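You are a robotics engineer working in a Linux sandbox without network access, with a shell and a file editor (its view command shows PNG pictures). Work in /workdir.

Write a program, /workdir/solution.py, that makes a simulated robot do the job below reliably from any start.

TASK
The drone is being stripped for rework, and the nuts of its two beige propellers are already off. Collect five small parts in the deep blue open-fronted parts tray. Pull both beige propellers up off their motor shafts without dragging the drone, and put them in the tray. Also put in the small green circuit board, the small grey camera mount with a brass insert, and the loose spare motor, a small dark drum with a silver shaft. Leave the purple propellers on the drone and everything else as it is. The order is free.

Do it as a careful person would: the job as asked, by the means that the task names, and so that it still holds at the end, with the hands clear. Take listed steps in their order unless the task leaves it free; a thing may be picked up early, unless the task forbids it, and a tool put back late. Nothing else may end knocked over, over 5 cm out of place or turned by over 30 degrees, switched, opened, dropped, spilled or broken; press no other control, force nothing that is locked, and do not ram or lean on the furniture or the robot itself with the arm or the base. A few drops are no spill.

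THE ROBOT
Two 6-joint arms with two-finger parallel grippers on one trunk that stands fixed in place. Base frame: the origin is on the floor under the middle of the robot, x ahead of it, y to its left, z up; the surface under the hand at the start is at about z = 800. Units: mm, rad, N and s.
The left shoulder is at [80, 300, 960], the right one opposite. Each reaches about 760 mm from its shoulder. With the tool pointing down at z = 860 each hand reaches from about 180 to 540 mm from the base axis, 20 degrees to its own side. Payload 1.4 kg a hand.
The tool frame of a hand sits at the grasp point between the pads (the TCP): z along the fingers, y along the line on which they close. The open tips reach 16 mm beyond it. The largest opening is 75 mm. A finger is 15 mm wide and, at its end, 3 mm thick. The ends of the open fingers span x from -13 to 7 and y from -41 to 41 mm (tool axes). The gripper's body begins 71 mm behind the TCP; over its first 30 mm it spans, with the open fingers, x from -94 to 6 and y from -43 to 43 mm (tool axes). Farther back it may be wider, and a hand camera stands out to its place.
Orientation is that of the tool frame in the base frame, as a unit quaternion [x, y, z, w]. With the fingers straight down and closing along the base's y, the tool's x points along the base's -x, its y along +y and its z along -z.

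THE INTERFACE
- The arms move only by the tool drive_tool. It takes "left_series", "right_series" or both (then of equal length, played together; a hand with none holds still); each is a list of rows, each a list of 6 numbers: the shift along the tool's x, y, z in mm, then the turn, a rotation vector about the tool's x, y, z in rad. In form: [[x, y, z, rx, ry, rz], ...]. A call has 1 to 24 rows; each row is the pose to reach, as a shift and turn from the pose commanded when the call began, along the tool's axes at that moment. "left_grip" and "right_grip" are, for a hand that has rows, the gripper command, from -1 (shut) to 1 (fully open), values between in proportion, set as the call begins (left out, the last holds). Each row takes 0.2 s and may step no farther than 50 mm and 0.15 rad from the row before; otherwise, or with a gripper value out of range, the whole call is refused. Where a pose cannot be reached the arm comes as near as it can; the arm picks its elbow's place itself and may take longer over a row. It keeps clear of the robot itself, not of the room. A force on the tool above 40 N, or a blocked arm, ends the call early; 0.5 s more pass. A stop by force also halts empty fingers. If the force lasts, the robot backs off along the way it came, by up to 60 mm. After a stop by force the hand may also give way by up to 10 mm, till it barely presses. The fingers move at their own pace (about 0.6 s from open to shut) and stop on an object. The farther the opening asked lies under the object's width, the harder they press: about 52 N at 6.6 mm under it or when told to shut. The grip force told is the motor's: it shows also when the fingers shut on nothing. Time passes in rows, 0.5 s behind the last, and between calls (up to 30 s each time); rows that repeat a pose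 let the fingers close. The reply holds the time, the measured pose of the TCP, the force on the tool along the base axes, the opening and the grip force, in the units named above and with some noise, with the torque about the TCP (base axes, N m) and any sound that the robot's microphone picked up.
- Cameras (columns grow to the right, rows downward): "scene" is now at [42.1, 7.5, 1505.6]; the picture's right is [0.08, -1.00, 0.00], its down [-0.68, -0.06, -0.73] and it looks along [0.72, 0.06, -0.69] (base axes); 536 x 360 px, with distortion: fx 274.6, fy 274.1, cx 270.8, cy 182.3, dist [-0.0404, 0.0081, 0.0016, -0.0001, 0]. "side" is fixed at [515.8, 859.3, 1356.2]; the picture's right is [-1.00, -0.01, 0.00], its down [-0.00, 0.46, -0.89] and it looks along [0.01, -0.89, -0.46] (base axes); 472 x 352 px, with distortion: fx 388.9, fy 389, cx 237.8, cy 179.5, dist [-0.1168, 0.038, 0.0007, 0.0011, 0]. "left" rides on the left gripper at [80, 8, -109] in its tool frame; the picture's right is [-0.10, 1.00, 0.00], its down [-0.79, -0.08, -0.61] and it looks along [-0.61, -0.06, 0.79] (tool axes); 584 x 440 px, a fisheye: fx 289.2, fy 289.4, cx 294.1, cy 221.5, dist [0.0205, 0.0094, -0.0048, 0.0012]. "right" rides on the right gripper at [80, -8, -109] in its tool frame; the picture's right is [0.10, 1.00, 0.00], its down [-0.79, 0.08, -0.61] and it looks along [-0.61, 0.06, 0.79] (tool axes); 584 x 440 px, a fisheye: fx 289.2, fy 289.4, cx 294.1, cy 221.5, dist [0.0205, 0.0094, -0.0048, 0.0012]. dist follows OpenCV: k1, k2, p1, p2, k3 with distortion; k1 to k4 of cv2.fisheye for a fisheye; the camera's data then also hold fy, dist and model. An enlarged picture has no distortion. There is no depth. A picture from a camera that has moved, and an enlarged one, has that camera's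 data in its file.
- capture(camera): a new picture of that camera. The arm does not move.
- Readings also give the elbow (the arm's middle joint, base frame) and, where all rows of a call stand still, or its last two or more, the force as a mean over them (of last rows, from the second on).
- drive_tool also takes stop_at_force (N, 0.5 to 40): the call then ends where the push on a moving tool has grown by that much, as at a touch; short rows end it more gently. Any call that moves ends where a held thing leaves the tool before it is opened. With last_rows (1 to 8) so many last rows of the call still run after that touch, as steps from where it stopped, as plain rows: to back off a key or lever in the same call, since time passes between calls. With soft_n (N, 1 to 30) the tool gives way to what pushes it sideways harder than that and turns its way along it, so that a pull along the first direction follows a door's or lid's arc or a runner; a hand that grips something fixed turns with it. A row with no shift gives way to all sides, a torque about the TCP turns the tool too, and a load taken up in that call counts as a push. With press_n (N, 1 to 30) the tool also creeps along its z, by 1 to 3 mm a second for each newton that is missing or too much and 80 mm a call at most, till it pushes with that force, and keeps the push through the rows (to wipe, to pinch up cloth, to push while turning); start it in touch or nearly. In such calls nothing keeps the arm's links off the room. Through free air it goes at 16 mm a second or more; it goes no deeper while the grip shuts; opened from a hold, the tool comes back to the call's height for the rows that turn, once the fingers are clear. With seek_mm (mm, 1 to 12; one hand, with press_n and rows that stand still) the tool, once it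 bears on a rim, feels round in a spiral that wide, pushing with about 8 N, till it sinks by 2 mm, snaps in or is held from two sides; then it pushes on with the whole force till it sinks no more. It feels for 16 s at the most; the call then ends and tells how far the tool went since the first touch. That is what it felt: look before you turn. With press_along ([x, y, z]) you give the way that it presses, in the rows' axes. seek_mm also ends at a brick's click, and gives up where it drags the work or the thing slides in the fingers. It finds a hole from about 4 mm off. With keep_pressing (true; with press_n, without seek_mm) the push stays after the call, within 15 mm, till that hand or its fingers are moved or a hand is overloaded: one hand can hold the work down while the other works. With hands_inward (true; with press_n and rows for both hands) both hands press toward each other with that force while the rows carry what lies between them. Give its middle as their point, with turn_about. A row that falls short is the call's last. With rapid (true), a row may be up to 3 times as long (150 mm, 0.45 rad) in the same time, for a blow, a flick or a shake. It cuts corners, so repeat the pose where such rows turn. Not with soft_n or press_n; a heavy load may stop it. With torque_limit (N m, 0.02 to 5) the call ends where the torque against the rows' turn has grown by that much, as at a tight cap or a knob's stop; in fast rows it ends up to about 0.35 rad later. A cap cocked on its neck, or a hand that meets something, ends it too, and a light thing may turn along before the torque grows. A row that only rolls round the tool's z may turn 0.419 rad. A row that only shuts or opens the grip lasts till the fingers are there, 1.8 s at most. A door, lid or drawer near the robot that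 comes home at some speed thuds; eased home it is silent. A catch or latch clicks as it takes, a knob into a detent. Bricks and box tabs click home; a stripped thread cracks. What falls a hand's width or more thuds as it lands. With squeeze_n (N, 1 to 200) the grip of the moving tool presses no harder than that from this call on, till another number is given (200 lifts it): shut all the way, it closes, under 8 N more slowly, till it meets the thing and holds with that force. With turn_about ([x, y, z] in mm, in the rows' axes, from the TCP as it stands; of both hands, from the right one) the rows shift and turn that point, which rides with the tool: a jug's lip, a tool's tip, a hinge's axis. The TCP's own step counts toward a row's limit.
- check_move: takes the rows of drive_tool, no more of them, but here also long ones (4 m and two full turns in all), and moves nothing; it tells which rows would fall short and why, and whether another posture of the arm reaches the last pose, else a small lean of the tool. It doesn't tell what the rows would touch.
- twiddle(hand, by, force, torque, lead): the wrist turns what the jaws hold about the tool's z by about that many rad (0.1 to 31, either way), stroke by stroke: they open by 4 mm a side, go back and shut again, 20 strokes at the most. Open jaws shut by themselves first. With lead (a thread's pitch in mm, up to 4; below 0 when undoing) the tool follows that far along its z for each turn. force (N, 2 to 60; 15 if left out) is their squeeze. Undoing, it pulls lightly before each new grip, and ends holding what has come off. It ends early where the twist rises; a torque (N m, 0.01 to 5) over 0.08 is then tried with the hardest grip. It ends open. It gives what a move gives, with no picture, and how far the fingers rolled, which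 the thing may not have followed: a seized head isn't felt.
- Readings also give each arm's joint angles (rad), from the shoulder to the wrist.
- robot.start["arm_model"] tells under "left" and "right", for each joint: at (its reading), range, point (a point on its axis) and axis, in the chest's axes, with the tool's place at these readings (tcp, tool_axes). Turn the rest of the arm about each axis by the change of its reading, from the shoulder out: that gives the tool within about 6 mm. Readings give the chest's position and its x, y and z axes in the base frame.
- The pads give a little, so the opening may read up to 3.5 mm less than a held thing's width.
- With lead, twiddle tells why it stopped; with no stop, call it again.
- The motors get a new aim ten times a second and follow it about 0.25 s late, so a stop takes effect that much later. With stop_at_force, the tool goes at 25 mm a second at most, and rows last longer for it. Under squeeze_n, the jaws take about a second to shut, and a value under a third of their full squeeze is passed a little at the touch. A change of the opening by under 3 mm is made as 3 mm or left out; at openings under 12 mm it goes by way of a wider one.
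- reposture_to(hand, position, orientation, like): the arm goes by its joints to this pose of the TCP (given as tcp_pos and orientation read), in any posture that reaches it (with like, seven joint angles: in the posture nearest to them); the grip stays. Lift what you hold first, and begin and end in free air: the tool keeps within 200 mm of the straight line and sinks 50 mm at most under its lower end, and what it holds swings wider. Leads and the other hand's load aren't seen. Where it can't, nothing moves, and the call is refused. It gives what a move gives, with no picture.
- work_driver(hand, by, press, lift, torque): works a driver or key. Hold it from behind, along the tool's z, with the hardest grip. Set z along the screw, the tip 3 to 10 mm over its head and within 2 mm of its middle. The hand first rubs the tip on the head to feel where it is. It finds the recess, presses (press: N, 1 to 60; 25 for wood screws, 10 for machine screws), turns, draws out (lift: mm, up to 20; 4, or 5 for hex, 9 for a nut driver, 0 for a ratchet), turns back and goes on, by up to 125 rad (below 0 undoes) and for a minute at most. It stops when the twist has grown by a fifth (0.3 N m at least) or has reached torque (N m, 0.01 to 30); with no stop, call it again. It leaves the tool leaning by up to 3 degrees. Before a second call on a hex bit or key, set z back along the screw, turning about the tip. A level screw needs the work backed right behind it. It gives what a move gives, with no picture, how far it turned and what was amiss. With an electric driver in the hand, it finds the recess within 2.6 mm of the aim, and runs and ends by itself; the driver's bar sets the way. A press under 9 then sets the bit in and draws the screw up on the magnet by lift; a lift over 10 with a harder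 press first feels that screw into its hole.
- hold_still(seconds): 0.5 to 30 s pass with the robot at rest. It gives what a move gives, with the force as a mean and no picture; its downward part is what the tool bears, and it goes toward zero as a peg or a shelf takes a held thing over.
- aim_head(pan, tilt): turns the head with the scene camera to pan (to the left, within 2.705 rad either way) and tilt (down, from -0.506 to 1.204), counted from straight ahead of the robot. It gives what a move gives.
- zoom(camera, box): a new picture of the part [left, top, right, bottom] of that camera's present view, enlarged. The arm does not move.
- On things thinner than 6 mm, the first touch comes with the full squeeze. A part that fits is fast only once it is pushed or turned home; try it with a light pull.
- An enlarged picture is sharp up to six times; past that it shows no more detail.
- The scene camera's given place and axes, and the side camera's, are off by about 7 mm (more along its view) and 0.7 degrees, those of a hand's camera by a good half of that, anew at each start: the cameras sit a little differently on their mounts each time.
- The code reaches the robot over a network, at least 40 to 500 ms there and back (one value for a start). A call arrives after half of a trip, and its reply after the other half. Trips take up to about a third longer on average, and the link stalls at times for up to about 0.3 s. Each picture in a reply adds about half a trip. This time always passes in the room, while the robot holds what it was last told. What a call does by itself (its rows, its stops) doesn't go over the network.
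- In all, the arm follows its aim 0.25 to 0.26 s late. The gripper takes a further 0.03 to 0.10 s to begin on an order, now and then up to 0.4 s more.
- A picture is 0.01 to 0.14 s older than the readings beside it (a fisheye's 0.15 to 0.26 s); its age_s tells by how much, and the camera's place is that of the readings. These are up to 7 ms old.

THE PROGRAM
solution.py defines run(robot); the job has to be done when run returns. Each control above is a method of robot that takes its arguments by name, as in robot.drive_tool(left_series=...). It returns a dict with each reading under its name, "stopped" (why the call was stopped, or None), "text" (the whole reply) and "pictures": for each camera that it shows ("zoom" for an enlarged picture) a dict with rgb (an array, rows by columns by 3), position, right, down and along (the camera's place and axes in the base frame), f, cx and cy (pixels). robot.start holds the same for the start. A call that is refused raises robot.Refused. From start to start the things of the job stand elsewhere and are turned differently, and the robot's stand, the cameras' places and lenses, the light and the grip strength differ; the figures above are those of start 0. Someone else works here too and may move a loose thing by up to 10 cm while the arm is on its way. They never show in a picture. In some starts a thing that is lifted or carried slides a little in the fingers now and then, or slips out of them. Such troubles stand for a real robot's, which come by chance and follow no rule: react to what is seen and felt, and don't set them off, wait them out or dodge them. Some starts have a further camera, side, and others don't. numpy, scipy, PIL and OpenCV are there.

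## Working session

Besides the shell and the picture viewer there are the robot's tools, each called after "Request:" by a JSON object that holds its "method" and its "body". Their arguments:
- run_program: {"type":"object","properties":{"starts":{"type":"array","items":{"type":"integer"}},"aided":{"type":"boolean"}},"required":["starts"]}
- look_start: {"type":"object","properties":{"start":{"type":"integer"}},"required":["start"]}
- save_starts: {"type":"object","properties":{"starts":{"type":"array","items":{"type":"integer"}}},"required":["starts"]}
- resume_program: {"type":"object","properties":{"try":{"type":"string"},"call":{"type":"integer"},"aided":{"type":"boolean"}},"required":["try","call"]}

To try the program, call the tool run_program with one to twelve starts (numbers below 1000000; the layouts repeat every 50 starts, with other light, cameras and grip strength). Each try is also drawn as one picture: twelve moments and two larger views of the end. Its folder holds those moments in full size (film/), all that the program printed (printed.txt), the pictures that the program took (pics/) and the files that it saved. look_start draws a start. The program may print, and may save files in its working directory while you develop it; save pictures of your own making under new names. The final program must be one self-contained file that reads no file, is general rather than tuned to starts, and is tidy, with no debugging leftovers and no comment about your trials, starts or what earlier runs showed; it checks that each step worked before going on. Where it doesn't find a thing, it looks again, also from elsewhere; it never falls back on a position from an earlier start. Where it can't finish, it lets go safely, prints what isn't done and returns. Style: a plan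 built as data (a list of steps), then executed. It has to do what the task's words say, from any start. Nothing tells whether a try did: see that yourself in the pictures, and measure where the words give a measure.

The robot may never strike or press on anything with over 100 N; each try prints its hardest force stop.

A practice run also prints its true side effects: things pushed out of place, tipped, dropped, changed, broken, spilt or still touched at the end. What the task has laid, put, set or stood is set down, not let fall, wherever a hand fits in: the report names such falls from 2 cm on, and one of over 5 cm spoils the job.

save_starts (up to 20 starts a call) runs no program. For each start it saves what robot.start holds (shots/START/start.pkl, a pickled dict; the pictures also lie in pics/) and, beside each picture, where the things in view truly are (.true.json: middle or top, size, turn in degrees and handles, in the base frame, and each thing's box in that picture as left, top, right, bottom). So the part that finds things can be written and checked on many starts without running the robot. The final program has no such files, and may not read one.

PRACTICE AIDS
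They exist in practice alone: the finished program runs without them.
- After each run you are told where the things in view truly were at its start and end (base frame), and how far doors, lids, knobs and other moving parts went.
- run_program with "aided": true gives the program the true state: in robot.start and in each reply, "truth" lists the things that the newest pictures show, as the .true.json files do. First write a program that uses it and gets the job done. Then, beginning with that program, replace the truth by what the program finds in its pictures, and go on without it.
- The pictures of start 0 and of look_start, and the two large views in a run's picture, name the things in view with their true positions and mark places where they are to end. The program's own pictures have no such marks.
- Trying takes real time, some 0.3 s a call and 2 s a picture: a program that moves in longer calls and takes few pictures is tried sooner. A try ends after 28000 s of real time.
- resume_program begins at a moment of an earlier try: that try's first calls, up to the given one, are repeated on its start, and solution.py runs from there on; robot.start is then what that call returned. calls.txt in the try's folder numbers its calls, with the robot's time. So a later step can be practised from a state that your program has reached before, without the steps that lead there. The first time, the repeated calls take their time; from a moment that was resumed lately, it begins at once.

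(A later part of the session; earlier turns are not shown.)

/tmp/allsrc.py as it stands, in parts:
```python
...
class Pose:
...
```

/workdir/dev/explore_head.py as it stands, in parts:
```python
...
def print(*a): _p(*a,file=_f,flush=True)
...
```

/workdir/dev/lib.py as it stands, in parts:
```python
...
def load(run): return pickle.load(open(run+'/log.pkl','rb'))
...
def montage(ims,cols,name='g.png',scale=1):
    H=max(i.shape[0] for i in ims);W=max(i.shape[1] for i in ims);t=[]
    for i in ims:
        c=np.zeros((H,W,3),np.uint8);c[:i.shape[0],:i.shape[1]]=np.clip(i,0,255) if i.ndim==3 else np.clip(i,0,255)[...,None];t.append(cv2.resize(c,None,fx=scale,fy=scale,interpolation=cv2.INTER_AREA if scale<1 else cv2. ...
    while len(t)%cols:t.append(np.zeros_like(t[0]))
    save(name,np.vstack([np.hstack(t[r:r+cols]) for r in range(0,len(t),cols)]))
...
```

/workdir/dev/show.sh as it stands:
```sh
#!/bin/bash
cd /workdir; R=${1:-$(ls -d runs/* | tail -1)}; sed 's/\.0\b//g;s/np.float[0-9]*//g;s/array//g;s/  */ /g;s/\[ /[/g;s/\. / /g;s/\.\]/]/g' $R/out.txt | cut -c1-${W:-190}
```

Request:
{"method": "run_program", "body": {"starts": [50,51,52,53,54,55,56,57,66,69,75,76], "aided": true}}

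```text
start 50: the program ran to its end; ended at 448 s after 263 calls; force stops 0; side effects: none; picture: runs/027_start50/film.png
truly, at the start (base frame, mm): propeller middle [716.0, 68.0, 842.0], turned -90.0 degrees; parts bin middle [478.0, 302.0, 862.0], turned 167.0 degrees; propeller middle [696.0, -124.0, 842.0], turned -90.0 degrees; spare motor middle [594.0, 6.0, 802.0], turned -168.0 degrees; circuit board middle [473.0, -12.0, 801.0], turned -137.0 degrees; printed camera mount middle [415.0, -11.0, 807.0], turned 52.0 degrees; brass insert middle [415.0, -11.0, 817.0], slid to 0.0 (shut 0.0, open 5.0); front left motor middle [698.0, -111.0, 831.0], turned to 0.0 degrees (shut 0.0, open 360.0); circuit board middle [650.0, 390.0, 806.0], turned -82.0 degrees; spare motor's bell middle [594.0, 6.0, 811.0], turned to -0.0 degrees (shut 0.0, open 360.0); battery pack middle [660.0, 550.0, 824.0], turned -90.0 degrees; solder reel middle [745.0, 270.0, 843.0], turned to -0.0 degrees (shut 0.0, open 360.0); solder dispenser middle [736.0, 270.0, 829.0], turned -90.0 degrees
truly, at the end (base frame, mm): propeller middle [491.0, 304.0, 816.0], turned 174.0 degrees; parts bin middle [478.0, 302.0, 862.0], turned 167.0 degrees; propeller middle [494.0, 298.0, 809.0], turned -85.0 degrees; spare motor middle [472.0, 281.0, 806.0], turned 90.0 degrees; circuit board middle [486.0, 326.0, 805.0], turned -103.0 degrees; printed camera mount middle [463.0, 241.0, 811.0], turned 167.0 degrees
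truly, parts that move: brass insert slides from 0 (shut) to 5 (open) mm: 0 at the start, 0 to 0 on the way, 0 at the end; front left motor turns from 0 (shut) to 360 (open) degrees: 0 at the start, -19 to 0 on the way, -19 at the end; spare motor's bell turns from 0 (shut) to 360 (open) degrees: -0 at the start, -0 to 0.2 on the way, 0.2 at the end; solder reel turns from 0 (shut) to 360 (open) degrees: -0 at the start, -0 to -0 on the way, -0 at the end; front right motor turns from 0 (shut) to 360 (open) degrees: 0 at the start, -1.3 to 0.6 on the way, -1.3 at the end; front battery strap turns from -12 (shut) to 35 (open) degrees: -0 at the start, -0.1 to -0 on the way, -0.1 at the end; rear battery strap turns from -12 (shut) to 35 (open) degrees: 0 at the start, 0 to 0 on the way, 0 at the end; rear right motor turns from 0 (shut) to 360 (open) degrees: 0 at the start, 0 to 0 on the way, -0 at the end
put the second propeller in the tray: the tray does not seem to be where it was
put the second propeller in the tray: the tray does not seem to be where it was
All five parts are in the tray.

start 51: the program ran to its end; ended at 519 s after 237 calls; force stops 0; side effects: none; picture: runs/027_start51/film.png
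truly, at the start (base frame, mm): propeller middle [716.0, 18.0, 842.0], turned -90.0 degrees; parts bin middle [452.0, 189.0, 862.0], turned 151.0 degrees; propeller middle [696.0, -174.0, 842.0], turned -90.0 degrees; spare motor middle [542.0, 21.0, 802.0], turned -31.0 degrees; circuit board middle [340.0, -13.0, 801.0], turned 66.0 degrees; printed camera mount middle [462.0, -20.0, 807.0], turned -103.0 degrees; brass insert middle [462.0, -20.0, 817.0], slid to -0.0 (shut 0.0, open 5.0); front left motor middle [698.0, -161.0, 831.0], turned to 0.0 degrees (shut 0.0, open 360.0); circuit board middle [650.0, 340.0, 806.0], turned -82.0 degrees; spare motor's bell middle [542.0, 21.0, 811.0], turned to -0.0 degrees (shut 0.0, open 360.0); battery pack middle [660.0, 500.0, 824.0], turned -90.0 degrees; racing drone middle [768.0, -72.0, 853.0], turned 117.0 degrees; front right motor middle [703.0, 20.0, 831.0], turned to 0.0 degrees (shut 0.0, open 360.0); solder reel middle [745.0, 220.0, 843.0], turned to -0.0 degrees (shut 0.0, open 360.0)
truly, at the end (base frame, mm): propeller middle [473.0, 186.0, 812.0], turned 178.0 degrees; parts bin middle [453.0, 189.0, 862.0], turned 151.0 degrees; propeller middle [483.0, 216.0, 808.0], turned 142.0 degrees; spare motor middle [427.0, 137.0, 806.0], turned 41.0 degrees; circuit board middle [475.0, 227.0, 805.0], turned -29.0 degrees; printed camera mount middle [458.0, 195.0, 811.0], turned 152.0 degrees
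truly, parts that move: brass insert slides from 0 (shut) to 5 (open) mm: -0 at the start, -0 to -0 on the way, 0 at the end; front left motor turns from 0 (shut) to 360 (open) degrees: 0 at the start, -3.6 to 4.4 on the way, 4.2 at the end; spare motor's bell turns from 0 (shut) to 360 (open) degrees: -0 at the start, -6.3 to 0.2 on the way, -6.3 at the end; front right motor turns from 0 (shut) to 360 (open) degrees: 0 at the start, 0 to 3 on the way, 2 at the end; solder reel turns from 0 (shut) to 360 (open) degrees: -0 at the start, -0 to -0 on the way, -0 at the end; front battery strap turns from -12 (shut) to 35 (open) degrees: -0 at the start, -0.1 to -0 on the way, -0.1 at the end; rear battery strap turns from -12 (shut) to 35 (open) degrees: 0 at the start, 0 to 0 on the way, 0 at the end; rear right motor turns from 0 (shut) to 360 (open) degrees: 0 at the start, 0 to 0 on the way, -0 at the end
All five parts are in the tray.

start 52: the program ran to its end; ended at 584 s after 320 calls; force stops 0; side effects: none; picture: runs/027_start52/film.png
truly, at the start (base frame, mm): propeller middle [666.0, 68.0, 842.0], turned -90.0 degrees; parts bin middle [402.0, 288.0, 862.0], turned -180.0 degrees; propeller middle [646.0, -124.0, 842.0], turned -90.0 degrees; spare motor middle [427.0, 141.0, 802.0], turned -48.0 degrees; circuit board middle [497.0, 70.0, 801.0], turned 24.0 degrees; printed camera mount middle [367.0, 83.0, 807.0], turned 110.0 degrees; spare motor's bell middle [427.0, 141.0, 811.0], turned to -0.0 degrees (shut 0.0, open 360.0); brass insert middle [367.0, 83.0, 817.0], slid to 0.0 (shut 0.0, open 5.0); circuit board middle [600.0, 390.0, 806.0], turned -82.0 degrees; solder reel middle [695.0, 270.0, 843.0], turned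 to -0.0 degrees (shut 0.0, open 360.0); solder dispenser middle [686.0, 270.0, 829.0], turned -90.0 degrees; front left motor middle [648.0, -111.0, 831.0], turned to 0.0 degrees (shut 0.0, open 360.0); battery pack middle [610.0, 550.0, 824.0], turned -90.0 degrees; front right motor middle [653.0, 70.0, 831.0], turned to 0.0 degrees (shut 0.0, open 360.0); battery checker middle [750.0, 390.0, 817.0], turned -86.0 degrees; black wire of the red pack middle [613.0, 625.0, 817.0]
truly, at the end (base frame, mm): propeller middle [411.0, 256.0, 819.0], turned -22.0 degrees; parts bin middle [402.0, 288.0, 862.0], turned -180.0 degrees; propeller middle [403.0, 342.0, 808.0], turned -89.0 degrees; spare motor middle [399.0, 222.0, 806.0], turned 133.0 degrees; circuit board middle [400.0, 320.0, 805.0], turned -89.0 degrees; printed camera mount middle [402.0, 270.0, 811.0], turned -90.0 degrees
truly, parts that move: spare motor's bell turns from 0 (shut) to 360 (open) degrees: -0 at the start, -0 to 0.5 on the way, 0.4 at the end; brass insert slides from 0 (shut) to 5 (open) mm: 0 at the start, 0 to 0 on the way, 0 at the end; solder reel turns from 0 (shut) to 360 (open) degrees: -0 at the start, -0 to -0 on the way, -0 at the end; front left motor turns from 0 (shut) to 360 (open) degrees: 0 at the start, -3.6 to 0.4 on the way, -3.4 at the end; front right motor turns from 0 (shut) to 360 (open) degrees: 0 at the start, -0.2 to 1.5 on the way, 0.7 at the end; rear left motor turns from 0 (shut) to 360 (open) degrees: 0 at the start, 0 to 0 on the way, -0 at the end; front battery strap turns from -12 (shut) to 35 (open) degrees: -0 at the start, -0.1 to -0 on the way, -0.1 at the end; rear battery strap turns from -12 (shut) to 35 (open) degrees: 0 at the start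, 0 to 0 on the way, 0 at the end
pull the right beige propeller off: the left arm cannot go that way
put the first propeller in the tray: stopped in row 5 (left hand): the held thing left the tool; the commanded pose is now the measured one
put the first propeller in the tray: the tray does not seem to be where it was
put the first propeller in the tray: stopped in row 13 (left hand): the held thing left the tool; the commanded pose is now the measured one
put the first propeller in the tray: the tray does not seem to be where it was
All five parts are in the tray.

start 53: the program ran to its end; ended at 710 s after 373 calls; force stops 0; side effects: spare motor was dropped, not set down; spare motor was let fall 13 cm into its place; picture: runs/027_start53/film.png
truly, at the start (base frame, mm): propeller middle [766.0, 118.0, 842.0], turned -90.0 degrees; parts bin middle [490.0, 420.0, 862.0], turned -7.0 degrees; propeller middle [746.0, -74.0, 842.0], turned -90.0 degrees; spare motor middle [476.0, 215.0, 802.0], turned 97.0 degrees; circuit board middle [409.0, 241.0, 801.0], turned 114.0 degrees; printed camera mount middle [495.0, 89.0, 807.0], turned -139.0 degrees; spare motor's bell middle [476.0, 215.0, 811.0], turned to -0.0 degrees (shut 0.0, open 360.0); brass insert middle [495.0, 89.0, 817.0], slid to 0.0 (shut 0.0, open 5.0); front left motor middle [748.0, -61.0, 831.0], turned to 0.0 degrees (shut 0.0, open 360.0); circuit board middle [700.0, 440.0, 806.0], turned -82.0 degrees
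truly, at the end (base frame, mm): propeller middle [467.0, 410.0, 811.0], turned 99.0 degrees; parts bin middle [490.0, 420.0, 862.0], turned -7.0 degrees; propeller middle [495.0, 376.0, 807.0], turned -37.0 degrees; spare motor middle [543.0, 491.0, 806.0], turned -15.0 degrees; circuit board middle [492.0, 437.0, 805.0], turned 83.0 degrees; printed camera mount middle [496.0, 478.0, 811.0], turned 83.0 degrees
truly, parts that move: spare motor's bell turns from 0 (shut) to 360 (open) degrees: -0 at the start, -2.7 to 0.5 on the way, -2.7 at the end; brass insert slides from 0 (shut) to 5 (open) mm: 0 at the start, 0 to 0 on the way, 0 at the end; front left motor turns from 0 (shut) to 360 (open) degrees: 0 at the start, -5.7 to 1.8 on the way, -3.8 at the end; front right motor turns from 0 (shut) to 360 (open) degrees: 0 at the start, -9.7 to 0.1 on the way, -9.6 at the end; solder reel turns from 0 (shut) to 360 (open) degrees: -0 at the start, -0 to -0 on the way, -0 at the end; front battery strap turns from -12 (shut) to 35 (open) degrees: -0 at the start, -0.1 to -0 on the way, -0.1 at the end; rear right motor turns from 0 (shut) to 360 (open) degrees: 0 at the start, 0 to 0 on the way, -0 at the end; rear battery strap turns from -12 (shut) to 35 (open) degrees: 0 at the start, 0 to 0 on the way, 0 at the end
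put the spare motor in the tray: stopped in row 4 (left hand): the held thing left the tool; the commanded pose is now the measured one
pull the right beige propeller off: something keeps the right hand from the blade
pull the right beige propeller off: something keeps the right hand from the blade
put the second propeller in the tray: stopped in row 7 (left hand): the held thing left the tool; the commanded pose is now the measured one
All five parts are in the tray.

start 54: the program ran to its end; ended at 657 s after 378 calls; force stops 0; side effects: propeller was let fall 3 cm into its place; picture: runs/027_start54/film.png
truly, at the start (base frame, mm): propeller middle [666.0, -82.0, 842.0], turned -90.0 degrees; parts bin middle [389.0, 206.0, 862.0], turned 118.0 degrees; propeller middle [646.0, -274.0, 842.0], turned -90.0 degrees; circuit board middle [477.0, 13.0, 801.0], turned -3.0 degrees; printed camera mount middle [449.0, -218.0, 807.0], turned -46.0 degrees; brass insert middle [449.0, -218.0, 817.0], slid to 0.0 (shut 0.0, open 5.0); circuit board middle [600.0, 240.0, 806.0], turned -82.0 degrees; spare motor's bell middle [528.0, -114.0, 811.0], turned to -0.0 degrees (shut 0.0, open 360.0); battery pack middle [610.0, 400.0, 824.0], turned -90.0 degrees; front left motor middle [648.0, -261.0, 831.0], turned to 0.0 degrees (shut 0.0, open 360.0); black wire of the red pack middle [613.0, 475.0, 817.0]; red wire of the red pack middle [622.0, 475.0, 817.0]; plug of the red pack middle [610.0, 527.0, 809.0], turned 0.0 degrees; battery pack middle [690.0, 430.0, 824.0], turned -90.0 degrees; front right motor middle [653.0, -80.0, 831.0], turned to 0.0 degrees (shut 0.0, open 360.0); racing drone middle [718.0, -172.0, 853.0],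 turned 117.0 degrees
truly, at the end (base frame, mm): propeller middle [365.0, 180.0, 815.0], turned 148.0 degrees; parts bin middle [389.0, 206.0, 862.0], turned 118.0 degrees; propeller middle [356.0, 175.0, 811.0], turned -93.0 degrees; spare motor middle [332.0, 174.0, 806.0], turned 73.0 degrees; circuit board middle [367.0, 196.0, 805.0], turned 28.0 degrees; printed camera mount middle [443.0, 232.0, 811.0], turned 28.0 degrees
truly, parts that move: brass insert slides from 0 (shut) to 5 (open) mm: 0 at the start, 0 to 0 on the way, 0 at the end; spare motor's bell turns from 0 (shut) to 360 (open) degrees: -0 at the start, -0.2 to 0.4 on the way, 0.4 at the end; front left motor turns from 0 (shut) to 360 (open) degrees: 0 at the start, -6.5 to 0 on the way, -4.6 at the end; front right motor turns from 0 (shut) to 360 (open) degrees: 0 at the start, -1.9 to 1.2 on the way, -1.6 at the end; front battery strap turns from -12 (shut) to 35 (open) degrees: -0 at the start, -0.1 to -0 on the way, -0 at the end; rear left motor turns from 0 (shut) to 360 (open) degrees: 0 at the start, 0 to 0 on the way, -0 at the end; rear battery strap turns from -12 (shut) to 35 (open) degrees: 0 at the start, 0 to 0 on the way, -0 at the end; rear right motor turns from 0 (shut) to 360 (open) degrees: 0 at the start, 0 to 0 on the way, -0 at the end
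put the camera mount in the tray: the mount is not where it was
put the second propeller in the tray: the fingers missed the propeller
put the second propeller in the tray: the fingers missed the propeller
put the second propeller in the tray: the fingers missed the propeller
put the second propeller in the tray: the fingers missed the propeller
put the second propeller in the tray: the fingers missed the propeller
put the second propeller in the tray: the fingers missed the propeller
All five parts are in the tray.

start 55: the program ran to its end; ended at 504 s after 291 calls; force stops 0; side effects: none; picture: runs/027_start55/film.png
truly, at the start (base frame, mm): propeller middle [716.0, -32.0, 842.0], turned -90.0 degrees; parts bin middle [454.0, 244.0, 862.0], turned 128.0 degrees; propeller middle [696.0, -224.0, 842.0], turned -90.0 degrees; spare motor middle [474.0, 34.0, 802.0], turned -33.0 degrees; circuit board middle [388.0, 72.0, 801.0], turned -81.0 degrees; printed camera mount middle [532.0, -166.0, 807.0], turned -28.0 degrees; circuit board middle [650.0, 290.0, 806.0], turned -82.0 degrees; brass insert middle [532.0, -166.0, 817.0], slid to -0.0 (shut 0.0, open 5.0); battery pack middle [660.0, 450.0, 824.0], turned -90.0 degrees; spare motor's bell middle [474.0, 34.0, 811.0], turned to -0.0 degrees (shut 0.0, open 360.0); solder reel middle [745.0, 170.0, 843.0], turned to -0.0 degrees (shut 0.0, open 360.0); solder dispenser middle [736.0, 170.0, 829.0], turned -90.0 degrees; black wire of the red pack middle [663.0, 525.0, 817.0]; red wire of the red pack middle [672.0, 525.0, 817.0]; battery pack middle [740.0, 480.0, 824.0], turned -90.0 degrees; battery checker middle [800.0, 290.0, 817.0], turned -86.0 degrees
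truly, at the end (base frame, mm): propeller middle [488.0, 261.0, 810.0], turned -69.0 degrees; parts bin middle [454.0, 244.0, 862.0], turned 128.0 degrees; propeller middle [431.0, 238.0, 812.0], turned 50.0 degrees; spare motor middle [406.0, 204.0, 806.0], turned 126.0 degrees; circuit board middle [479.0, 263.0, 805.0], turned 40.0 degrees; printed camera mount middle [442.0, 234.0, 811.0], turned 38.0 degrees
truly, parts that move: brass insert slides from 0 (shut) to 5 (open) mm: -0 at the start, -0 to -0 on the way, 0 at the end; spare motor's bell turns from 0 (shut) to 360 (open) degrees: -0 at the start, -0 to -0 on the way, 0 at the end; solder reel turns from 0 (shut) to 360 (open) degrees: -0 at the start, -0 to -0 on the way, -0 at the end; front left motor turns from 0 (shut) to 360 (open) degrees: 0 at the start, -9.3 to 0 on the way, -8.9 at the end; front right motor turns from 0 (shut) to 360 (open) degrees: 0 at the start, -0.8 to 1 on the way, 0.7 at the end; front battery strap turns from -12 (shut) to 35 (open) degrees: -0 at the start, -0.1 to -0 on the way, -0 at the end; rear left motor turns from 0 (shut) to 360 (open) degrees: 0 at the start, 0 to 0 on the way, -0 at the end; rear battery strap turns from -12 (shut) to 35 (open) degrees: 0 at the start, 0 to 0 on the way, -0 at the end
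put the second propeller in the tray: the fingers missed the propeller
All five parts are in the tray.

start 56: the program ran to its end; ended at 578 s after 353 calls; force stops 0; side effects: none; picture: runs/027_start56/film.png
truly, at the start (base frame, mm): propeller middle [716.0, 18.0, 842.0], turned -90.0 degrees; parts bin middle [436.0, 207.0, 862.0], turned -107.0 degrees; propeller middle [696.0, -174.0, 842.0], turned -90.0 degrees; spare motor middle [457.0, 62.0, 802.0], turned 119.0 degrees; circuit board middle [455.0, 6.0, 801.0], turned -89.0 degrees; printed camera mount middle [474.0, -62.0, 807.0], turned 166.0 degrees; spare motor's bell middle [457.0, 62.0, 811.0], turned to -0.0 degrees (shut 0.0, open 360.0); circuit board middle [650.0, 340.0, 806.0], turned -82.0 degrees; front left motor middle [698.0, -161.0, 831.0], turned to 0.0 degrees (shut 0.0, open 360.0); battery pack middle [660.0, 500.0, 824.0], turned -90.0 degrees; solder reel middle [745.0, 220.0, 843.0], turned to -0.0 degrees (shut 0.0, open 360.0); solder dispenser middle [736.0, 220.0, 829.0], turned -90.0 degrees; black wire of the red pack middle [663.0, 575.0, 817.0]; red wire of the red pack middle [672.0, 575.0, 817.0]; battery checker middle [800.0, 340.0, 817.0], turned -86.0 degrees; battery pack middle [740.0, 530.0, 824.0], turned -90.0 degrees
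truly, at the end (base frame, mm): propeller middle [439.0, 201.0, 819.0], turned 121.0 degrees; parts bin middle [434.0, 211.0, 862.0], turned -107.0 degrees; propeller middle [436.0, 199.0, 813.0], turned -138.0 degrees; spare motor middle [371.0, 230.0, 806.0], turned -146.0 degrees; circuit board middle [403.0, 221.0, 809.0], turned -103.0 degrees; printed camera mount middle [430.0, 213.0, 811.0], turned 165.0 degrees
truly, parts that move: spare motor's bell turns from 0 (shut) to 360 (open) degrees: -0 at the start, -0 to 1 on the way, 1 at the end; front left motor turns from 0 (shut) to 360 (open) degrees: 0 at the start, -5.9 to 36.4 on the way, 18.8 at the end; solder reel turns from 0 (shut) to 360 (open) degrees: -0 at the start, -0 to -0 on the way, -0 at the end; front right motor turns from 0 (shut) to 360 (open) degrees: 0 at the start, -10.9 to 0 on the way, -10.9 at the end; front battery strap turns from -12 (shut) to 35 (open) degrees: -0 at the start, -0.1 to -0 on the way, -0.1 at the end; rear battery strap turns from -12 (shut) to 35 (open) degrees: 0 at the start, 0 to 0 on the way, -0 at the end; rear right motor turns from 0 (shut) to 360 (open) degrees: 0 at the start, 0 to 0 on the way, -0 at the end; brass insert slides from 0 (shut) to 5 (open) mm: -0 at the start, -0 to -0 on the way, 0 at the end
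pull the left beige propeller off: the left propeller does not come off
pull the left beige propeller off: the left propeller does not come off
All five parts are in the tray.

start 57: the program ran to its end; ended at 465 s after 293 calls; force stops 0; side effects: none; picture: runs/027_start57/film.png
truly, at the start (base frame, mm): propeller middle [716.0, 68.0, 842.0], turned -90.0 degrees; parts bin middle [448.0, 274.0, 862.0], turned -74.0 degrees; propeller middle [696.0, -124.0, 842.0], turned -90.0 degrees; spare motor middle [567.0, 111.0, 802.0], turned 158.0 degrees; circuit board middle [395.0, 142.0, 801.0], turned -97.0 degrees; printed camera mount middle [535.0, -63.0, 807.0], turned -69.0 degrees; spare motor's bell middle [567.0, 111.0, 811.0], turned to -0.0 degrees (shut 0.0, open 360.0); front left motor middle [698.0, -111.0, 831.0], turned to 0.0 degrees (shut 0.0, open 360.0); circuit board middle [650.0, 390.0, 806.0], turned -82.0 degrees; battery pack middle [660.0, 550.0, 824.0], turned -90.0 degrees; solder reel middle [745.0, 270.0, 843.0], turned to -0.0 degrees (shut 0.0, open 360.0); solder dispenser middle [736.0, 270.0, 829.0], turned -90.0 degrees
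truly, at the end (base frame, mm): propeller middle [513.0, 264.0, 810.0], turned -93.0 degrees; parts bin middle [448.0, 274.0, 862.0], turned -74.0 degrees; propeller middle [473.0, 266.0, 816.0], turned -101.0 degrees; spare motor middle [455.0, 276.0, 806.0], turned -169.0 degrees; circuit board middle [427.0, 270.0, 814.0], turned 15.0 degrees; printed camera mount middle [388.0, 256.0, 811.0], turned 18.0 degrees
truly, parts that move: spare motor's bell turns from 0 (shut) to 360 (open) degrees: -0 at the start, -0 to 0.1 on the way, 0.1 at the end; front left motor turns from 0 (shut) to 360 (open) degrees: 0 at the start, -1.2 to 0.7 on the way, -0.3 at the end; solder reel turns from 0 (shut) to 360 (open) degrees: -0 at the start, -0 to -0 on the way, -0 at the end; front right motor turns from 0 (shut) to 360 (open) degrees: 0 at the start, -5.6 to 0.8 on the way, -5.4 at the end; front battery strap turns from -12 (shut) to 35 (open) degrees: -0 at the start, -0.1 to -0 on the way, -0 at the end; rear battery strap turns from -12 (shut) to 35 (open) degrees: 0 at the start, 0 to 0 on the way, -0 at the end; rear right motor turns from 0 (shut) to 360 (open) degrees: 0 at the start, 0 to 0 on the way, -0 at the end; brass insert slides from 0 (shut) to 5 (open) mm: -0 at the start, -0 to -0 on the way, 0 at the end
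find the tray and the drone: the tray is not to be seen
put the camera mount in the tray: the mount is not where it was
pull the right beige propeller off: the left arm cannot go that way
put the second propeller in the tray: the tray is not to be seen
All five parts are in the tray.

start 66: the program ran to its end; ended at 627 s after 365 calls; force stops 1, the hardest at 40 N; side effects: none; picture: runs/027_start66/film.png
truly, at the start (base frame, mm): propeller middle [666.0, -82.0, 842.0], turned -90.0 degrees; parts bin middle [400.0, 147.0, 862.0], turned -147.0 degrees; propeller middle [646.0, -274.0, 842.0], turned -90.0 degrees; spare motor middle [454.0, -119.0, 802.0], turned 139.0 degrees; circuit board middle [352.0, -150.0, 801.0], turned 58.0 degrees; printed camera mount middle [467.0, -191.0, 807.0], turned 11.0 degrees; spare motor's bell middle [454.0, -119.0, 811.0], turned to -0.0 degrees (shut 0.0, open 360.0); front left motor middle [648.0, -261.0, 831.0], turned to 0.0 degrees (shut 0.0, open 360.0); circuit board middle [600.0, 240.0, 806.0], turned -82.0 degrees; battery pack middle [610.0, 400.0, 824.0], turned -90.0 degrees; front right motor middle [653.0, -80.0, 831.0], turned to 0.0 degrees (shut 0.0, open 360.0); racing drone middle [718.0, -172.0, 853.0], turned 117.0 degrees; front battery strap middle [741.0, -173.0, 865.0], turned to -0.0 degrees (shut -12.0, open 35.0); silicone work mat middle [748.0, -175.0, 808.0], turned -90.0 degrees; propeller middle [777.0, -255.0, 842.0], turned -90.0 degrees; rear left motor middle [784.0, -264.0, 831.0], turned to 0.0 degrees (shut 0.0, open 360.0)
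truly, at the end (base frame, mm): propeller middle [412.0, 131.0, 832.0], turned -159.0 degrees; parts bin middle [402.0, 149.0, 862.0], turned -148.0 degrees; propeller middle [402.0, 137.0, 826.0], turned -179.0 degrees; spare motor middle [403.0, 151.0, 806.0], turned 124.0 degrees; circuit board middle [379.0, 191.0, 813.0], turned 30.0 degrees; printed camera mount middle [367.0, 211.0, 811.0], turned 123.0 degrees
truly, parts that move: spare motor's bell turns from 0 (shut) to 360 (open) degrees: -0 at the start, -0 to 0.4 on the way, 0.4 at the end; front left motor turns from 0 (shut) to 360 (open) degrees: 0 at the start, -1.7 to 14.5 on the way, 14.5 at the end; front right motor turns from 0 (shut) to 360 (open) degrees: 0 at the start, -1.4 to 0 on the way, -0.8 at the end; front battery strap turns from -12 (shut) to 35 (open) degrees: -0 at the start, -0.1 to -0 on the way, -0.1 at the end; rear left motor turns from 0 (shut) to 360 (open) degrees: 0 at the start, 0 to 0 on the way, 0 at the end; rear battery strap turns from -12 (shut) to 35 (open) degrees: 0 at the start, 0 to 0 on the way, 0 at the end; solder reel turns from 0 (shut) to 360 (open) degrees: -0 at the start, -0 to -0 on the way, -0 at the end; rear right motor turns from 0 (shut) to 360 (open) degrees: 0 at the start, 0 to 0 on the way, 0 at the end
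put the camera mount in the tray: the mount is not where it was
put the second propeller in the tray: the fingers missed the propeller
put the second propeller in the tray: the fingers missed the propeller
put the second propeller in the tray: the fingers missed the propeller
put the second propeller in the tray: the fingers missed the propeller
All five parts are in the tray.

start 69: the program ran to its end; ended at 630 s after 306 calls; force stops 0; side effects: prop fr was dropped, not set down; propeller was let fall 17 cm into its place; picture: runs/027_start69/film.png
truly, at the start (base frame, mm): propeller middle [666.0, -82.0, 842.0], turned -90.0 degrees; parts bin middle [431.0, 307.0, 862.0], turned 24.0 degrees; propeller middle [646.0, -274.0, 842.0], turned -90.0 degrees; spare motor middle [547.0, -127.0, 802.0], turned 141.0 degrees; circuit board middle [309.0, 61.0, 801.0], turned 31.0 degrees; printed camera mount middle [472.0, -220.0, 807.0], turned 26.0 degrees; brass insert middle [472.0, -220.0, 817.0], slid to -0.0 (shut 0.0, open 5.0); circuit board middle [600.0, 240.0, 806.0], turned -82.0 degrees; spare motor's bell middle [547.0, -127.0, 811.0], turned to -0.0 degrees (shut 0.0, open 360.0); battery pack middle [610.0, 400.0, 824.0], turned -90.0 degrees; front left motor middle [648.0, -261.0, 831.0], turned to 0.0 degrees (shut 0.0, open 360.0); black wire of the red pack middle [613.0, 475.0, 817.0]; red wire of the red pack middle [622.0, 475.0, 817.0]; battery pack middle [690.0, 430.0, 824.0], turned -90.0 degrees; front right motor middle [653.0, -80.0, 831.0], turned to 0.0 degrees (shut 0.0, open 360.0); racing drone middle [718.0, -172.0, 853.0], turned 117.0 degrees
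truly, at the end (base frame, mm): propeller middle [437.0, 255.0, 811.0], turned 36.0 degrees; parts bin middle [431.0, 307.0, 862.0], turned 24.0 degrees; propeller middle [462.0, 274.0, 811.0], turned -21.0 degrees; circuit board middle [439.0, 290.0, 805.0], turned 115.0 degrees; printed camera mount middle [423.0, 335.0, 811.0], turned -155.0 degrees
truly, parts that move: brass insert slides from 0 (shut) to 5 (open) mm: -0 at the start, -0 to -0 on the way, 0 at the end; spare motor's bell turns from 0 (shut) to 360 (open) degrees: -0 at the start, -0.2 to 0.1 on the way, 0.1 at the end; front left motor turns from 0 (shut) to 360 (open) degrees: 0 at the start, -3 to 0 on the way, -0.7 at the end; front right motor turns from 0 (shut) to 360 (open) degrees: 0 at the start, -0.6 to 0.7 on the way, 0.6 at the end; front battery strap turns from -12 (shut) to 35 (open) degrees: -0 at the start, -0.1 to -0 on the way, -0.1 at the end; rear left motor turns from 0 (shut) to 360 (open) degrees: 0 at the start, 0 to 0 on the way, -0 at the end; rear battery strap turns from -12 (shut) to 35 (open) degrees: 0 at the start, 0 to 0 on the way, -0 at the end; rear right motor turns from 0 (shut) to 360 (open) degrees: 0 at the start, 0 to 0 on the way, -0 at the end
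put the second propeller in the tray: stopped in row 1 (left hand): the held thing left the tool; the commanded pose is now the measured one
All five parts are in the tray.

start 75: the program ran to its end; ended at 486 s after 284 calls; force stops 0; side effects: prop fl was dropped, not set down; propeller was let fall 18 cm into its place; picture: runs/027_start75/film.png
truly, at the start (base frame, mm): propeller middle [766.0, 68.0, 842.0], turned -90.0 degrees; parts bin middle [482.0, 385.0, 862.0], turned -60.0 degrees; propeller middle [746.0, -124.0, 842.0], turned -90.0 degrees; spare motor middle [646.0, 84.0, 802.0], turned 27.0 degrees; circuit board middle [464.0, 167.0, 801.0], turned 85.0 degrees; printed camera mount middle [564.0, 32.0, 807.0], turned 69.0 degrees; circuit board middle [700.0, 390.0, 806.0], turned -82.0 degrees; spare motor's bell middle [646.0, 84.0, 811.0], turned to -0.0 degrees (shut 0.0, open 360.0); solder reel middle [795.0, 270.0, 843.0], turned to -0.0 degrees (shut 0.0, open 360.0); front left motor middle [748.0, -111.0, 831.0], turned to 0.0 degrees (shut 0.0, open 360.0); solder dispenser middle [786.0, 270.0, 829.0], turned -90.0 degrees; battery pack middle [710.0, 550.0, 824.0], turned -90.0 degrees; front right motor middle [753.0, 70.0, 831.0], turned to 0.0 degrees (shut 0.0, open 360.0)
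truly, at the end (base frame, mm): propeller middle [490.0, 370.0, 818.0], turned -82.0 degrees; parts bin middle [482.0, 385.0, 862.0], turned -60.0 degrees; propeller middle [477.0, 378.0, 809.0], turned 113.0 degrees; spare motor middle [502.0, 395.0, 806.0], turned 59.0 degrees; circuit board middle [462.0, 373.0, 805.0], turned -150.0 degrees; printed camera mount middle [423.0, 352.0, 811.0], turned 120.0 degrees
truly, parts that move: spare motor's bell turns from 0 (shut) to 360 (open) degrees: -0 at the start, -0.2 to -0 on the way, -0.2 at the end; solder reel turns from 0 (shut) to 360 (open) degrees: -0 at the start, -0 to -0 on the way, -0 at the end; front left motor turns from 0 (shut) to 360 (open) degrees: 0 at the start, -8.6 to 0 on the way, -6.3 at the end; front right motor turns from 0 (shut) to 360 (open) degrees: 0 at the start, -2.5 to 0 on the way, -2.4 at the end; front battery strap turns from -12 (shut) to 35 (open) degrees: -0 at the start, -0.1 to -0 on the way, -0.1 at the end; rear battery strap turns from -12 (shut) to 35 (open) degrees: 0 at the start, 0 to 0 on the way, 0 at the end; rear right motor turns from 0 (shut) to 360 (open) degrees: 0 at the start, 0 to 0 on the way, -0 at the end; brass insert slides from 0 (shut) to 5 (open) mm: 0 at the start, 0 to 0 on the way, 0 at the end
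put the camera mount in the tray: the mount is not where it was
put the first propeller in the tray: stopped in row 9 (left hand): the held thing left the tool; the commanded pose is now the measured one
put the second propeller in the tray: the fingers missed the propeller
All five parts are in the tray.

start 76: the program ran to its end; ended at 523 s after 296 calls; force stops 0; side effects: none; picture: runs/027_start76/film.png
truly, at the start (base frame, mm): propeller middle [716.0, 18.0, 842.0], turned -90.0 degrees; parts bin middle [431.0, 217.0, 862.0], turned -158.0 degrees; propeller middle [696.0, -174.0, 842.0], turned -90.0 degrees; spare motor middle [465.0, 1.0, 802.0], turned -4.0 degrees; circuit board middle [394.0, 2.0, 801.0], turned 165.0 degrees; printed camera mount middle [549.0, 8.0, 807.0], turned 112.0 degrees; spare motor's bell middle [465.0, 1.0, 811.0], turned to -0.0 degrees (shut 0.0, open 360.0); circuit board middle [650.0, 340.0, 806.0], turned -82.0 degrees; front left motor middle [698.0, -161.0, 831.0], turned to 0.0 degrees (shut 0.0, open 360.0); solder reel middle [745.0, 220.0, 843.0], turned to -0.0 degrees (shut 0.0, open 360.0); solder dispenser middle [736.0, 220.0, 829.0], turned -90.0 degrees; front right motor middle [703.0, 20.0, 831.0], turned to 0.0 degrees (shut 0.0, open 360.0); battery pack middle [660.0, 500.0, 824.0], turned -90.0 degrees; battery checker middle [800.0, 340.0, 817.0], turned -86.0 degrees; racing drone middle [768.0, -72.0, 853.0], turned 117.0 degrees
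truly, at the end (base frame, mm): propeller middle [417.0, 225.0, 813.0], turned 70.0 degrees; parts bin middle [430.0, 216.0, 862.0], turned -157.0 degrees; propeller middle [405.0, 259.0, 809.0], turned -175.0 degrees; spare motor middle [403.0, 285.0, 806.0], turned 64.0 degrees; circuit board middle [421.0, 239.0, 805.0], turned 113.0 degrees; printed camera mount middle [437.0, 204.0, 811.0], turned 23.0 degrees
truly, parts that move: spare motor's bell turns from 0 (shut) to 360 (open) degrees: -0 at the start, -0.9 to -0 on the way, -0.9 at the end; front left motor turns from 0 (shut) to 360 (open) degrees: 0 at the start, -10.5 to 0 on the way, -10.5 at the end; solder reel turns from 0 (shut) to 360 (open) degrees: -0 at the start, -0 to -0 on the way, -0 at the end; front right motor turns from 0 (shut) to 360 (open) degrees: 0 at the start, -2.1 to 0.2 on the way, -0.7 at the end; front battery strap turns from -12 (shut) to 35 (open) degrees: -0 at the start, -0.1 to -0 on the way, -0.1 at the end; rear battery strap turns from -12 (shut) to 35 (open) degrees: 0 at the start, 0 to 0 on the way, -0 at the end; brass insert slides from 0 (shut) to 5 (open) mm: 0 at the start, 0 to 0 on the way, 0 at the end; rear right motor turns from 0 (shut) to 360 (open) degrees: 0 at the start, 0 to 0 on the way, -0 at the end
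put the camera mount in the tray: the mount is not where it was
put the camera mount in the tray: the tray does not seem to be where it was
put the camera mount in the tray: the tray does not seem to be where it was
put the second propeller in the tray: the fingers missed the propeller
All five parts are in the tray.
```

```bash
cd /workdir; for s in 53 69 75 52; do echo "=== $s"; W=200 dev/show.sh runs/027_start$s | grep -v "glide\|fix \|blue beside" | grep -B9 -A3 "STOPPED" | grep -v "TEXT stopped" | cut -c1-170 | head -60; done
```

```text
=== 53
[18] survey [488.3 423.9 800 ] 263 0.98 ('mount', ([494.2, 94.3, 800 ]), 41, 1.84) ('motor', ([471.5, 218 , 800 ]), 0, 1.63) ('board', ([406.7, 244.8, 800 ]), 24, 0.51) (
[18] STEP put the spare motor in the tray 11.3
[18] grip motor left lean 0 28 58 32
[20] seen motor (([0.5, 1 , 0 ]), 0, 1.59)
[22] seen motor (([-1., 0., 0]), 0, 1.62)
[24] down [0.8 -0.1 2.1] T[476, 215, 802, 97, 0]
[25] shut 26.8 [0.1 -1.2 1.8] T[476, 212, 802, 98, 0]
[26] up 26.8 T[475, 214, 887, 98, 1]
[28] tray (([0.1, -0.2, 0 ]), (-0.1), (0.934)) [-56 0 23.4]
[31] STOPPED stopped in row 4 (left hand): the held thing left the tool; the commanded pose is now the measured one
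[31] TEXT heard: thud
[31] TROUBLE stopped in row 4 (left hand): the held thing left the tool; the commanded pose is now the measured one
--
[314] laid [-1.6 0.5 -1.7 0.3 0.7 0 ] 0.6 T[534, 150, 812, -102, 13]
[316] back T[534, 152, 804, -105, 0]
[327] survey [488.8 423.5 800 ] 263 0.97 ('propeller', ([520 , 162.3, 800 ]), 109, 0.78)
[327] grip propeller left lean 35 13 75 40
[329] seen propeller (([-0., -1., 0]), 0, 0.89)
[331] seen propeller (([1 , 0.2, 0 ]), 0, 0.94)
[333] down [-0.4 0.8 0.3] T[534, 152, 804, -105, 0]
[334] shut 11.2 [-3 -1.7 3 ] T[531, 146, 804, -118, 1]
[335] up 11.2 T[527, 149, 892, -117, 2]
[336] STOPPED stopped in row 7 (left hand): the held thing left the tool; the commanded pose is now the measured one
[336] TEXT heard: thud
[336] TROUBLE stopped in row 7 (left hand): the held thing left the tool; the commanded pose is now the measured one
=== 69
[251] back T[441, 20, 804, -117, 0]
[262] survey [437.9 304 800 ] 294 0.98 ('propeller', ([432.8, 24.3, 800 ]), 97, 0.83)
[262] grip propeller left lean 35 13 75 40
[264] seen propeller (([-0.7, 0.2, 0 ]), 0, 0.98)
[266] seen propeller (([1.4, -1.3, 0 ]), 0, 0.92)
[268] down [0.5 -0.8 -0.2] T[441, 20, 804, -117, 0]
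[269] shut 12.6 [-3 -0.8 2.2] T[441, 20, 804, -117, 0]
[270] up 12.6 T[437, 22, 891, -117, 2]
[272] tray (([-5 , 0.8, 0 ]), (1.4), (0.834)) [32 8 49.9]
[274] STOPPED stopped in row 1 (left hand): the held thing left the tool; the commanded pose is now the measured one
[274] TEXT heard: thud
[274] TROUBLE stopped in row 1 (left hand): the held thing left the tool; the commanded pose is now the measured one
=== 75
[134] laid [0.2 -0.8 -0.1 -0.1 0.1 -0 ] 0.6 T[528, 143, 818, -90, 12]
[136] back T[529, 141, 804, -89, 0]
[147] survey [470.8 391.8 800 ] 210 0.96 ('propeller', ([523.4, 163.6, 800 ]), 36, 0.85) ('propeller', ([747.6, 85.5, 838.5]), 2, 0.62)
[147] grip propeller left lean 35 13 75 40
[149] seen propeller (([-0.7, -0.8, 0 ]), 0, 1.02)
[151] seen propeller (([1.1, 1 , 0 ]), 0, 1.09)
[153] down [-0.5 0.2 0.4] T[529, 141, 804, -89, 0]
[154] shut 11.1 [-2.1 -0.8 1.5] T[530, 139, 804, -88, 0]
[155] up 11.1 T[526, 141, 887, -86, 1]
[156] STOPPED stopped in row 9 (left hand): the held thing left the tool; the commanded pose is now the measured one
[156] TEXT heard: thud
[156] TROUBLE stopped in row 9 (left hand): the held thing left the tool; the commanded pose is now the measured one
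=== 52
[131] set down at [440.1 -6.5 821.7] pitch 35 tilt 13
[136] laid [0.2 -0.8 -0.9 -0.3 0.2 -0.1] 0.8 T[427, 14, 818, -59, 13]
[138] back T[428, 12, 804, -58, 0]
[149] survey [401.3 292.9 800 ] 90 0.98 ('propeller', ([418.8, 26.9, 800 ]), 65, 0.87) ('propeller', ([649.9, 72.3, 838.5]), 3, 0.63)
[149] grip propeller left lean 28 13 75 37
[151] seen propeller (([-0.5, -0.9, 0 ]), 0, 0.98)
[153] seen propeller (([0.4, -0.4, 0 ]), 0, 0.99)
[155] down [-0.2 -1.2 -0.9] T[428, 12, 804, -58, 0]
[156] shut 11.2 [-1.1 -0.3 -0.5] T[428, 18, 804, -39, 1]
[157] STOPPED stopped in row 5 (left hand): the held thing left the tool; the commanded pose is now the measured one
[157] TROUBLE stopped in row 5 (left hand): the held thing left the tool; the commanded pose is now the measured one
[168] survey [401.1 292.8 800 ] 90 0.98 ('propeller', ([403.1, 55.9, 800 ]), 61, 0.82) ('propeller', ([649.9, 72.3, 838.5]), 3, 0.63)
--
[170] seen propeller (([0.1, 1.3, 0 ]), 0, 1.07)
[172] seen propeller (([0.5, 0.6, 0 ]), 0, 1.07)
[174] down [0.4 -1.1 -0.8] T[411, 41, 804, -62, 0]
[175] shut 11.2 [0.1 -2.3 -0.7] T[413, 37, 804, -54, 1]
[176] up 11.2 T[414, 37, 896, -54, 2]
[179] tray None [64 0 38.1]
[180] TROUBLE the tray does not seem to be where it was
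[190] survey [401.4 293 800 ] 90 0.98 ('propeller', ([649.9, 72.3, 838.5]), 3, 0.63)
[190] STEP put the first propeller in the tray 343.7
[191] STOPPED stopped in row 13 (left hand): the held thing left the tool; the commanded pose is now the measured one
[191] TROUBLE stopped in row 13 (left hand): the held thing left the tool; the commanded pose is now the measured one
[201] survey [401.4 292.9 800 ] 90 0.98 ('propeller', ([649.9, 72.3, 838.5]), 3, 0.63)
```

```bash
cd /workdir && cat > dev/t39.py <<'E'
exec(open('/workdir/dev/lib.py').read())
import re
N={'circuit board':'board','printed camera mount':'mount','spare motor':'motor','propeller':'prop'}
for run in sorted(glob.glob(sys.argv[1])):
    st,log=load(run);print('==',run)
    for side in('left','right'):
        cur=None
        for n,(nm,kw,o) in enumerate(log):
            if side+'_tcp_pos' not in o: continue
            P=Pose(np.array(o[side+'_tcp_pos']),Rotation.from_quat(o[side+'_orientation']).as_matrix())
            w=o[side+'_gripper_width'];f=o[side+'_grasp_force']
            ts=[t for t in o.get('truth',[]) if t['name'] in N and np.linalg.norm(np.array(t['centre'])-P.p)<65]
            hold=f>5 and w>.2 and ts
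            if hold:
                t=min(ts,key=lambda t:np.linalg.norm(np.array(t['centre'])-P.p))
                if cur is None: cur=dict(k=N[t['name']],n=n+1,t=o['clock'],w=[],tilt=[],f=f,z=[])
                cur['w'].append(w);cur['tilt'].append(int(t['tilt']));cur['z'].append(int(t['centre'][2]-P.p[2]))
            elif cur and (ts or f<5 or w<=.2):
                drop='left the tool' in str(o.get('stopped'))
                if cur['k']!='prop' or cur['w'][0]>5 or drop: print(f" {side[0]} {cur['k']:5s} [{cur['n']}] {o['clock']-cur['t']:4.0f}s f{cur['f']:.0f} w {cur['w'][0]}..{cur['w'][-1]} dz",cur['z'],'tilt',cur['tilt'][:4],'DROP' if drop else '')
                cur=None
E
python3 dev/t39.py 'runs/027_start5[0-3]'; python3 dev/t39.py 'runs/027_start69'; python3 dev/t39.py 'runs/027_start75'
```

```text
== runs/027_start50
 l motor [25]   17s f30 w 26.9..26.9 dz [-14, -16, -16, -16, -15, -16, -16] tilt [0, 2, 21, 21] 
 l mount [42]   19s f31 w 43.0..43.0 dz [-10, -10, -9, -9, -8, -9, -8] tilt [0, 1, 7, 7] 
 l board [60]   16s f30 w 34.9..34.9 dz [-15, -16, -14, -13, -14, -13, -13] tilt [0, 5, 1, 0] 
 l prop  [139]   16s f19 w 11.2..11.0 dz [-12, -14, -15, -15, -15, -15, -15] tilt [0, 1, 14, 14] 
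 l prop  [217]   66s f16 w 12.8..12.6 dz [-12, -14, -15, 0, -15, 1, -14, -15, -15, -14, -14] tilt [0, 1, 15, 50] 
== runs/027_start51
 l motor [25]   20s f30 w 26.7..26.4 dz [-15, -15, -18, -26, -25, -25, -25] tilt [0, 4, 20, 35] 
 l mount [42]   25s f30 w 43.0..43.0 dz [-10, -10, -9, -10, -10, -10, -10] tilt [0, 0, 8, 8] 
 l board [59]   21s f27 w 35.0..35.0 dz [-16, -17, -11, -12, -11, -11, -11] tilt [1, 2, 3, 2] 
 l prop  [139]   25s f22 w 11.2..11.2 dz [-12, -14, -16, -15, -15, -14, -15] tilt [0, 1, 14, 14] 
 l prop  [217]   22s f16 w 12.8..12.8 dz [-9, -11, -16, -16, -15, -15, -15] tilt [1, 1, 16, 16] 
== runs/027_start52
 l motor [32]    7s f28 w 26.8..26.8 dz [-12, -11, -12, -11] tilt [5, 5, 5, 5] 
 l mount [45]   21s f28 w 31.2..31.2 dz [-14, -14, -6, -8, -7, -7, -7, -7] tilt [0, 4, 5, 3] 
 l board [63]   18s f28 w 34.8..34.8 dz [-13, -14, -13, -13, -13, -12, -13] tilt [0, 2, 3, 3] 
 l prop  [156]    2s f24 w 11.2..11.2 dz [-8] tilt [1] DROP
 l prop  [175]   37s f24 w 11.2..11.2 dz [-13, -13, -13, -14, -4] tilt [1, 2, 11, 11] DROP
 l prop  [212]   44s f17 w 11.2..11.2 dz [-12, -13, -11, 18, -12, -12, -12, -13, -12] tilt [0, 0, 7, 60] 
 l prop  [300]   18s f17 w 12.8..11.2 dz [-6, -8, -11, -12, -15, -15, -15] tilt [0, 1, 16, 16] 
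== runs/027_start53
 l motor [25]   15s f30 w 26.8..26.8 dz [-13, -15, -17, -16] tilt [0, 1, 11, 12] DROP
 l mount [62]   22s f30 w 31.0..31.0 dz [-9, -10, -9, -9, -10, -10, -10, -9] tilt [0, 1, 19, 19] 
 l board [80]   18s f30 w 34.8..34.8 dz [-16, -17, -16, -16, -16, -16, -16] tilt [0, 0, 3, 3] 
 l prop  [257]   18s f20 w 11.2..11.0 dz [-12, -17, -13, -14, -13, -13, -13] tilt [0, 1, 11, 11] 
 l prop  [334]    8s f18 w 11.2..11.2 dz [-11, -14] tilt [1, 2] DROP
 l prop  [353]   20s f20 w 11.2..11.2 dz [-12, -14, -13, -13, -13, -13, -13] tilt [1, 2, 13, 13] 
== runs/027_start69
 l motor [51]   20s f28 w 26.9..26.9 dz [-14, -16, -14, -14, -14, -14, -14] tilt [0, 0, 11, 12] 
 l mount [95]   19s f29 w 43.2..43.2 dz [-11, -11, -8, -7, -7, -7, -7] tilt [0, 0, 11, 12] 
 l board [112]   18s f28 w 35.0..35.0 dz [-15, -17, -14, -14, -14, -15, -14] tilt [0, 0, 2, 0] 
 l prop  [192]   21s f25 w 11.2..11.2 dz [-16, -18, -9, -9, -10, -10, -10] tilt [0, 1, 15, 15] 
 l prop  [269]   14s f17 w 12.6..12.6 dz [-17, -19, -15] tilt [0, 2, 17] DROP
 r motor [25]   13s f29 w 26.9..26.9 dz [-16, -18, -19, -19, -20, -19] tilt [0, 1, 1, 1] 
 r mount [69]   14s f30 w 30.9..30.9 dz [-8, -9, -12, -11, -11, -11] tilt [0, 0, 0, 0] 
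== runs/027_start75
 l motor [25]   17s f27 w 26.7..26.7 dz [-19, -21, -19, -18, -18, -18, -17] tilt [0, 1, 19, 18] 
 l mount [57]   16s f27 w 42.9..42.9 dz [-15, -14, -12, -12, -11, -12, -11] tilt [0, 0, 5, 5] 
 l board [74]   18s f26 w 35.1..35.1 dz [-16, -17, -13, -15, -13, -13, -13] tilt [0, 0, 3, 3] 
 l prop  [154]   10s f23 w 11.1..11.1 dz [-16, -21] tilt [0, 1] DROP
 l prop  [245]    2s f19 w 6.9..6.9 dz [-17] tilt [7] 
 l prop  [264]   16s f17 w 12.6..12.6 dz [-16, -18, -17, -17, -17, -16, -17] tilt [0, 1, 12, 12] 
```

```bash
cd /workdir && grep -c "STOPPED.*left the tool" runs/*/out.txt | grep -v ":0" | tr '\n' ' '; python3 - <<'E'
exec(open('/workdir/dev/lib.py').read())
ims=[]
for s,n in((53,331),(69,266),(69,271),(75,151),(52,177),(50,None)):
    st,log=load(f'runs/027_start{s}')
    if n is None: continue
    caps=[(k+1,o) for k,(nm,kw,o) in enumerate(log) if nm=='capture' and kw['camera']=='left' and k+1>=n]
    k,o=caps[0];print(s,k);ims.append(o['pictures']['left']['rgb'][120:330,190:400])
for s in (50,51,55,56,57):
    st,log=load(f'runs/027_start{s}');w=0
    for k,(nm,kw,o) in enumerate(log):
        w=o.get('left_gripper_width',w)
        if nm=='capture' and kw['camera']=='left' and 10<w<14: print(s,k+1,w);ims.append(o['pictures']['left']['rgb'][120:330,190:400]);break
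montage(ims,5,scale=1.5)
E
```

```text
runs/007_start0/out.txt:1 runs/010_start0/out.txt:1 runs/010_start12/out.txt:2 runs/017_start2/out.txt:1 runs/019_start2/out.txt:1 runs/023_start2/out.txt:1 runs/025_start13/out.txt:1 runs/025_start3/out.txt:1 runs/025_start5/out.txt:1 runs/025_start6/out.txt:1 runs/026_start0/out.txt:1 runs/026_start11/out.txt:1 runs/026_start13/out.txt:1 runs/026_start6/out.txt:1 runs/027_start52/out.txt:2 runs/027_start53/out.txt:2 runs/027_start69/out.txt:1 runs/027_start75/out.txt:1 53 331
69 266
69 272
75 151
52 179
50 142 11.0
51 142 11.2
55 176 11.0
56 141 11.2
57 187 11.3
```

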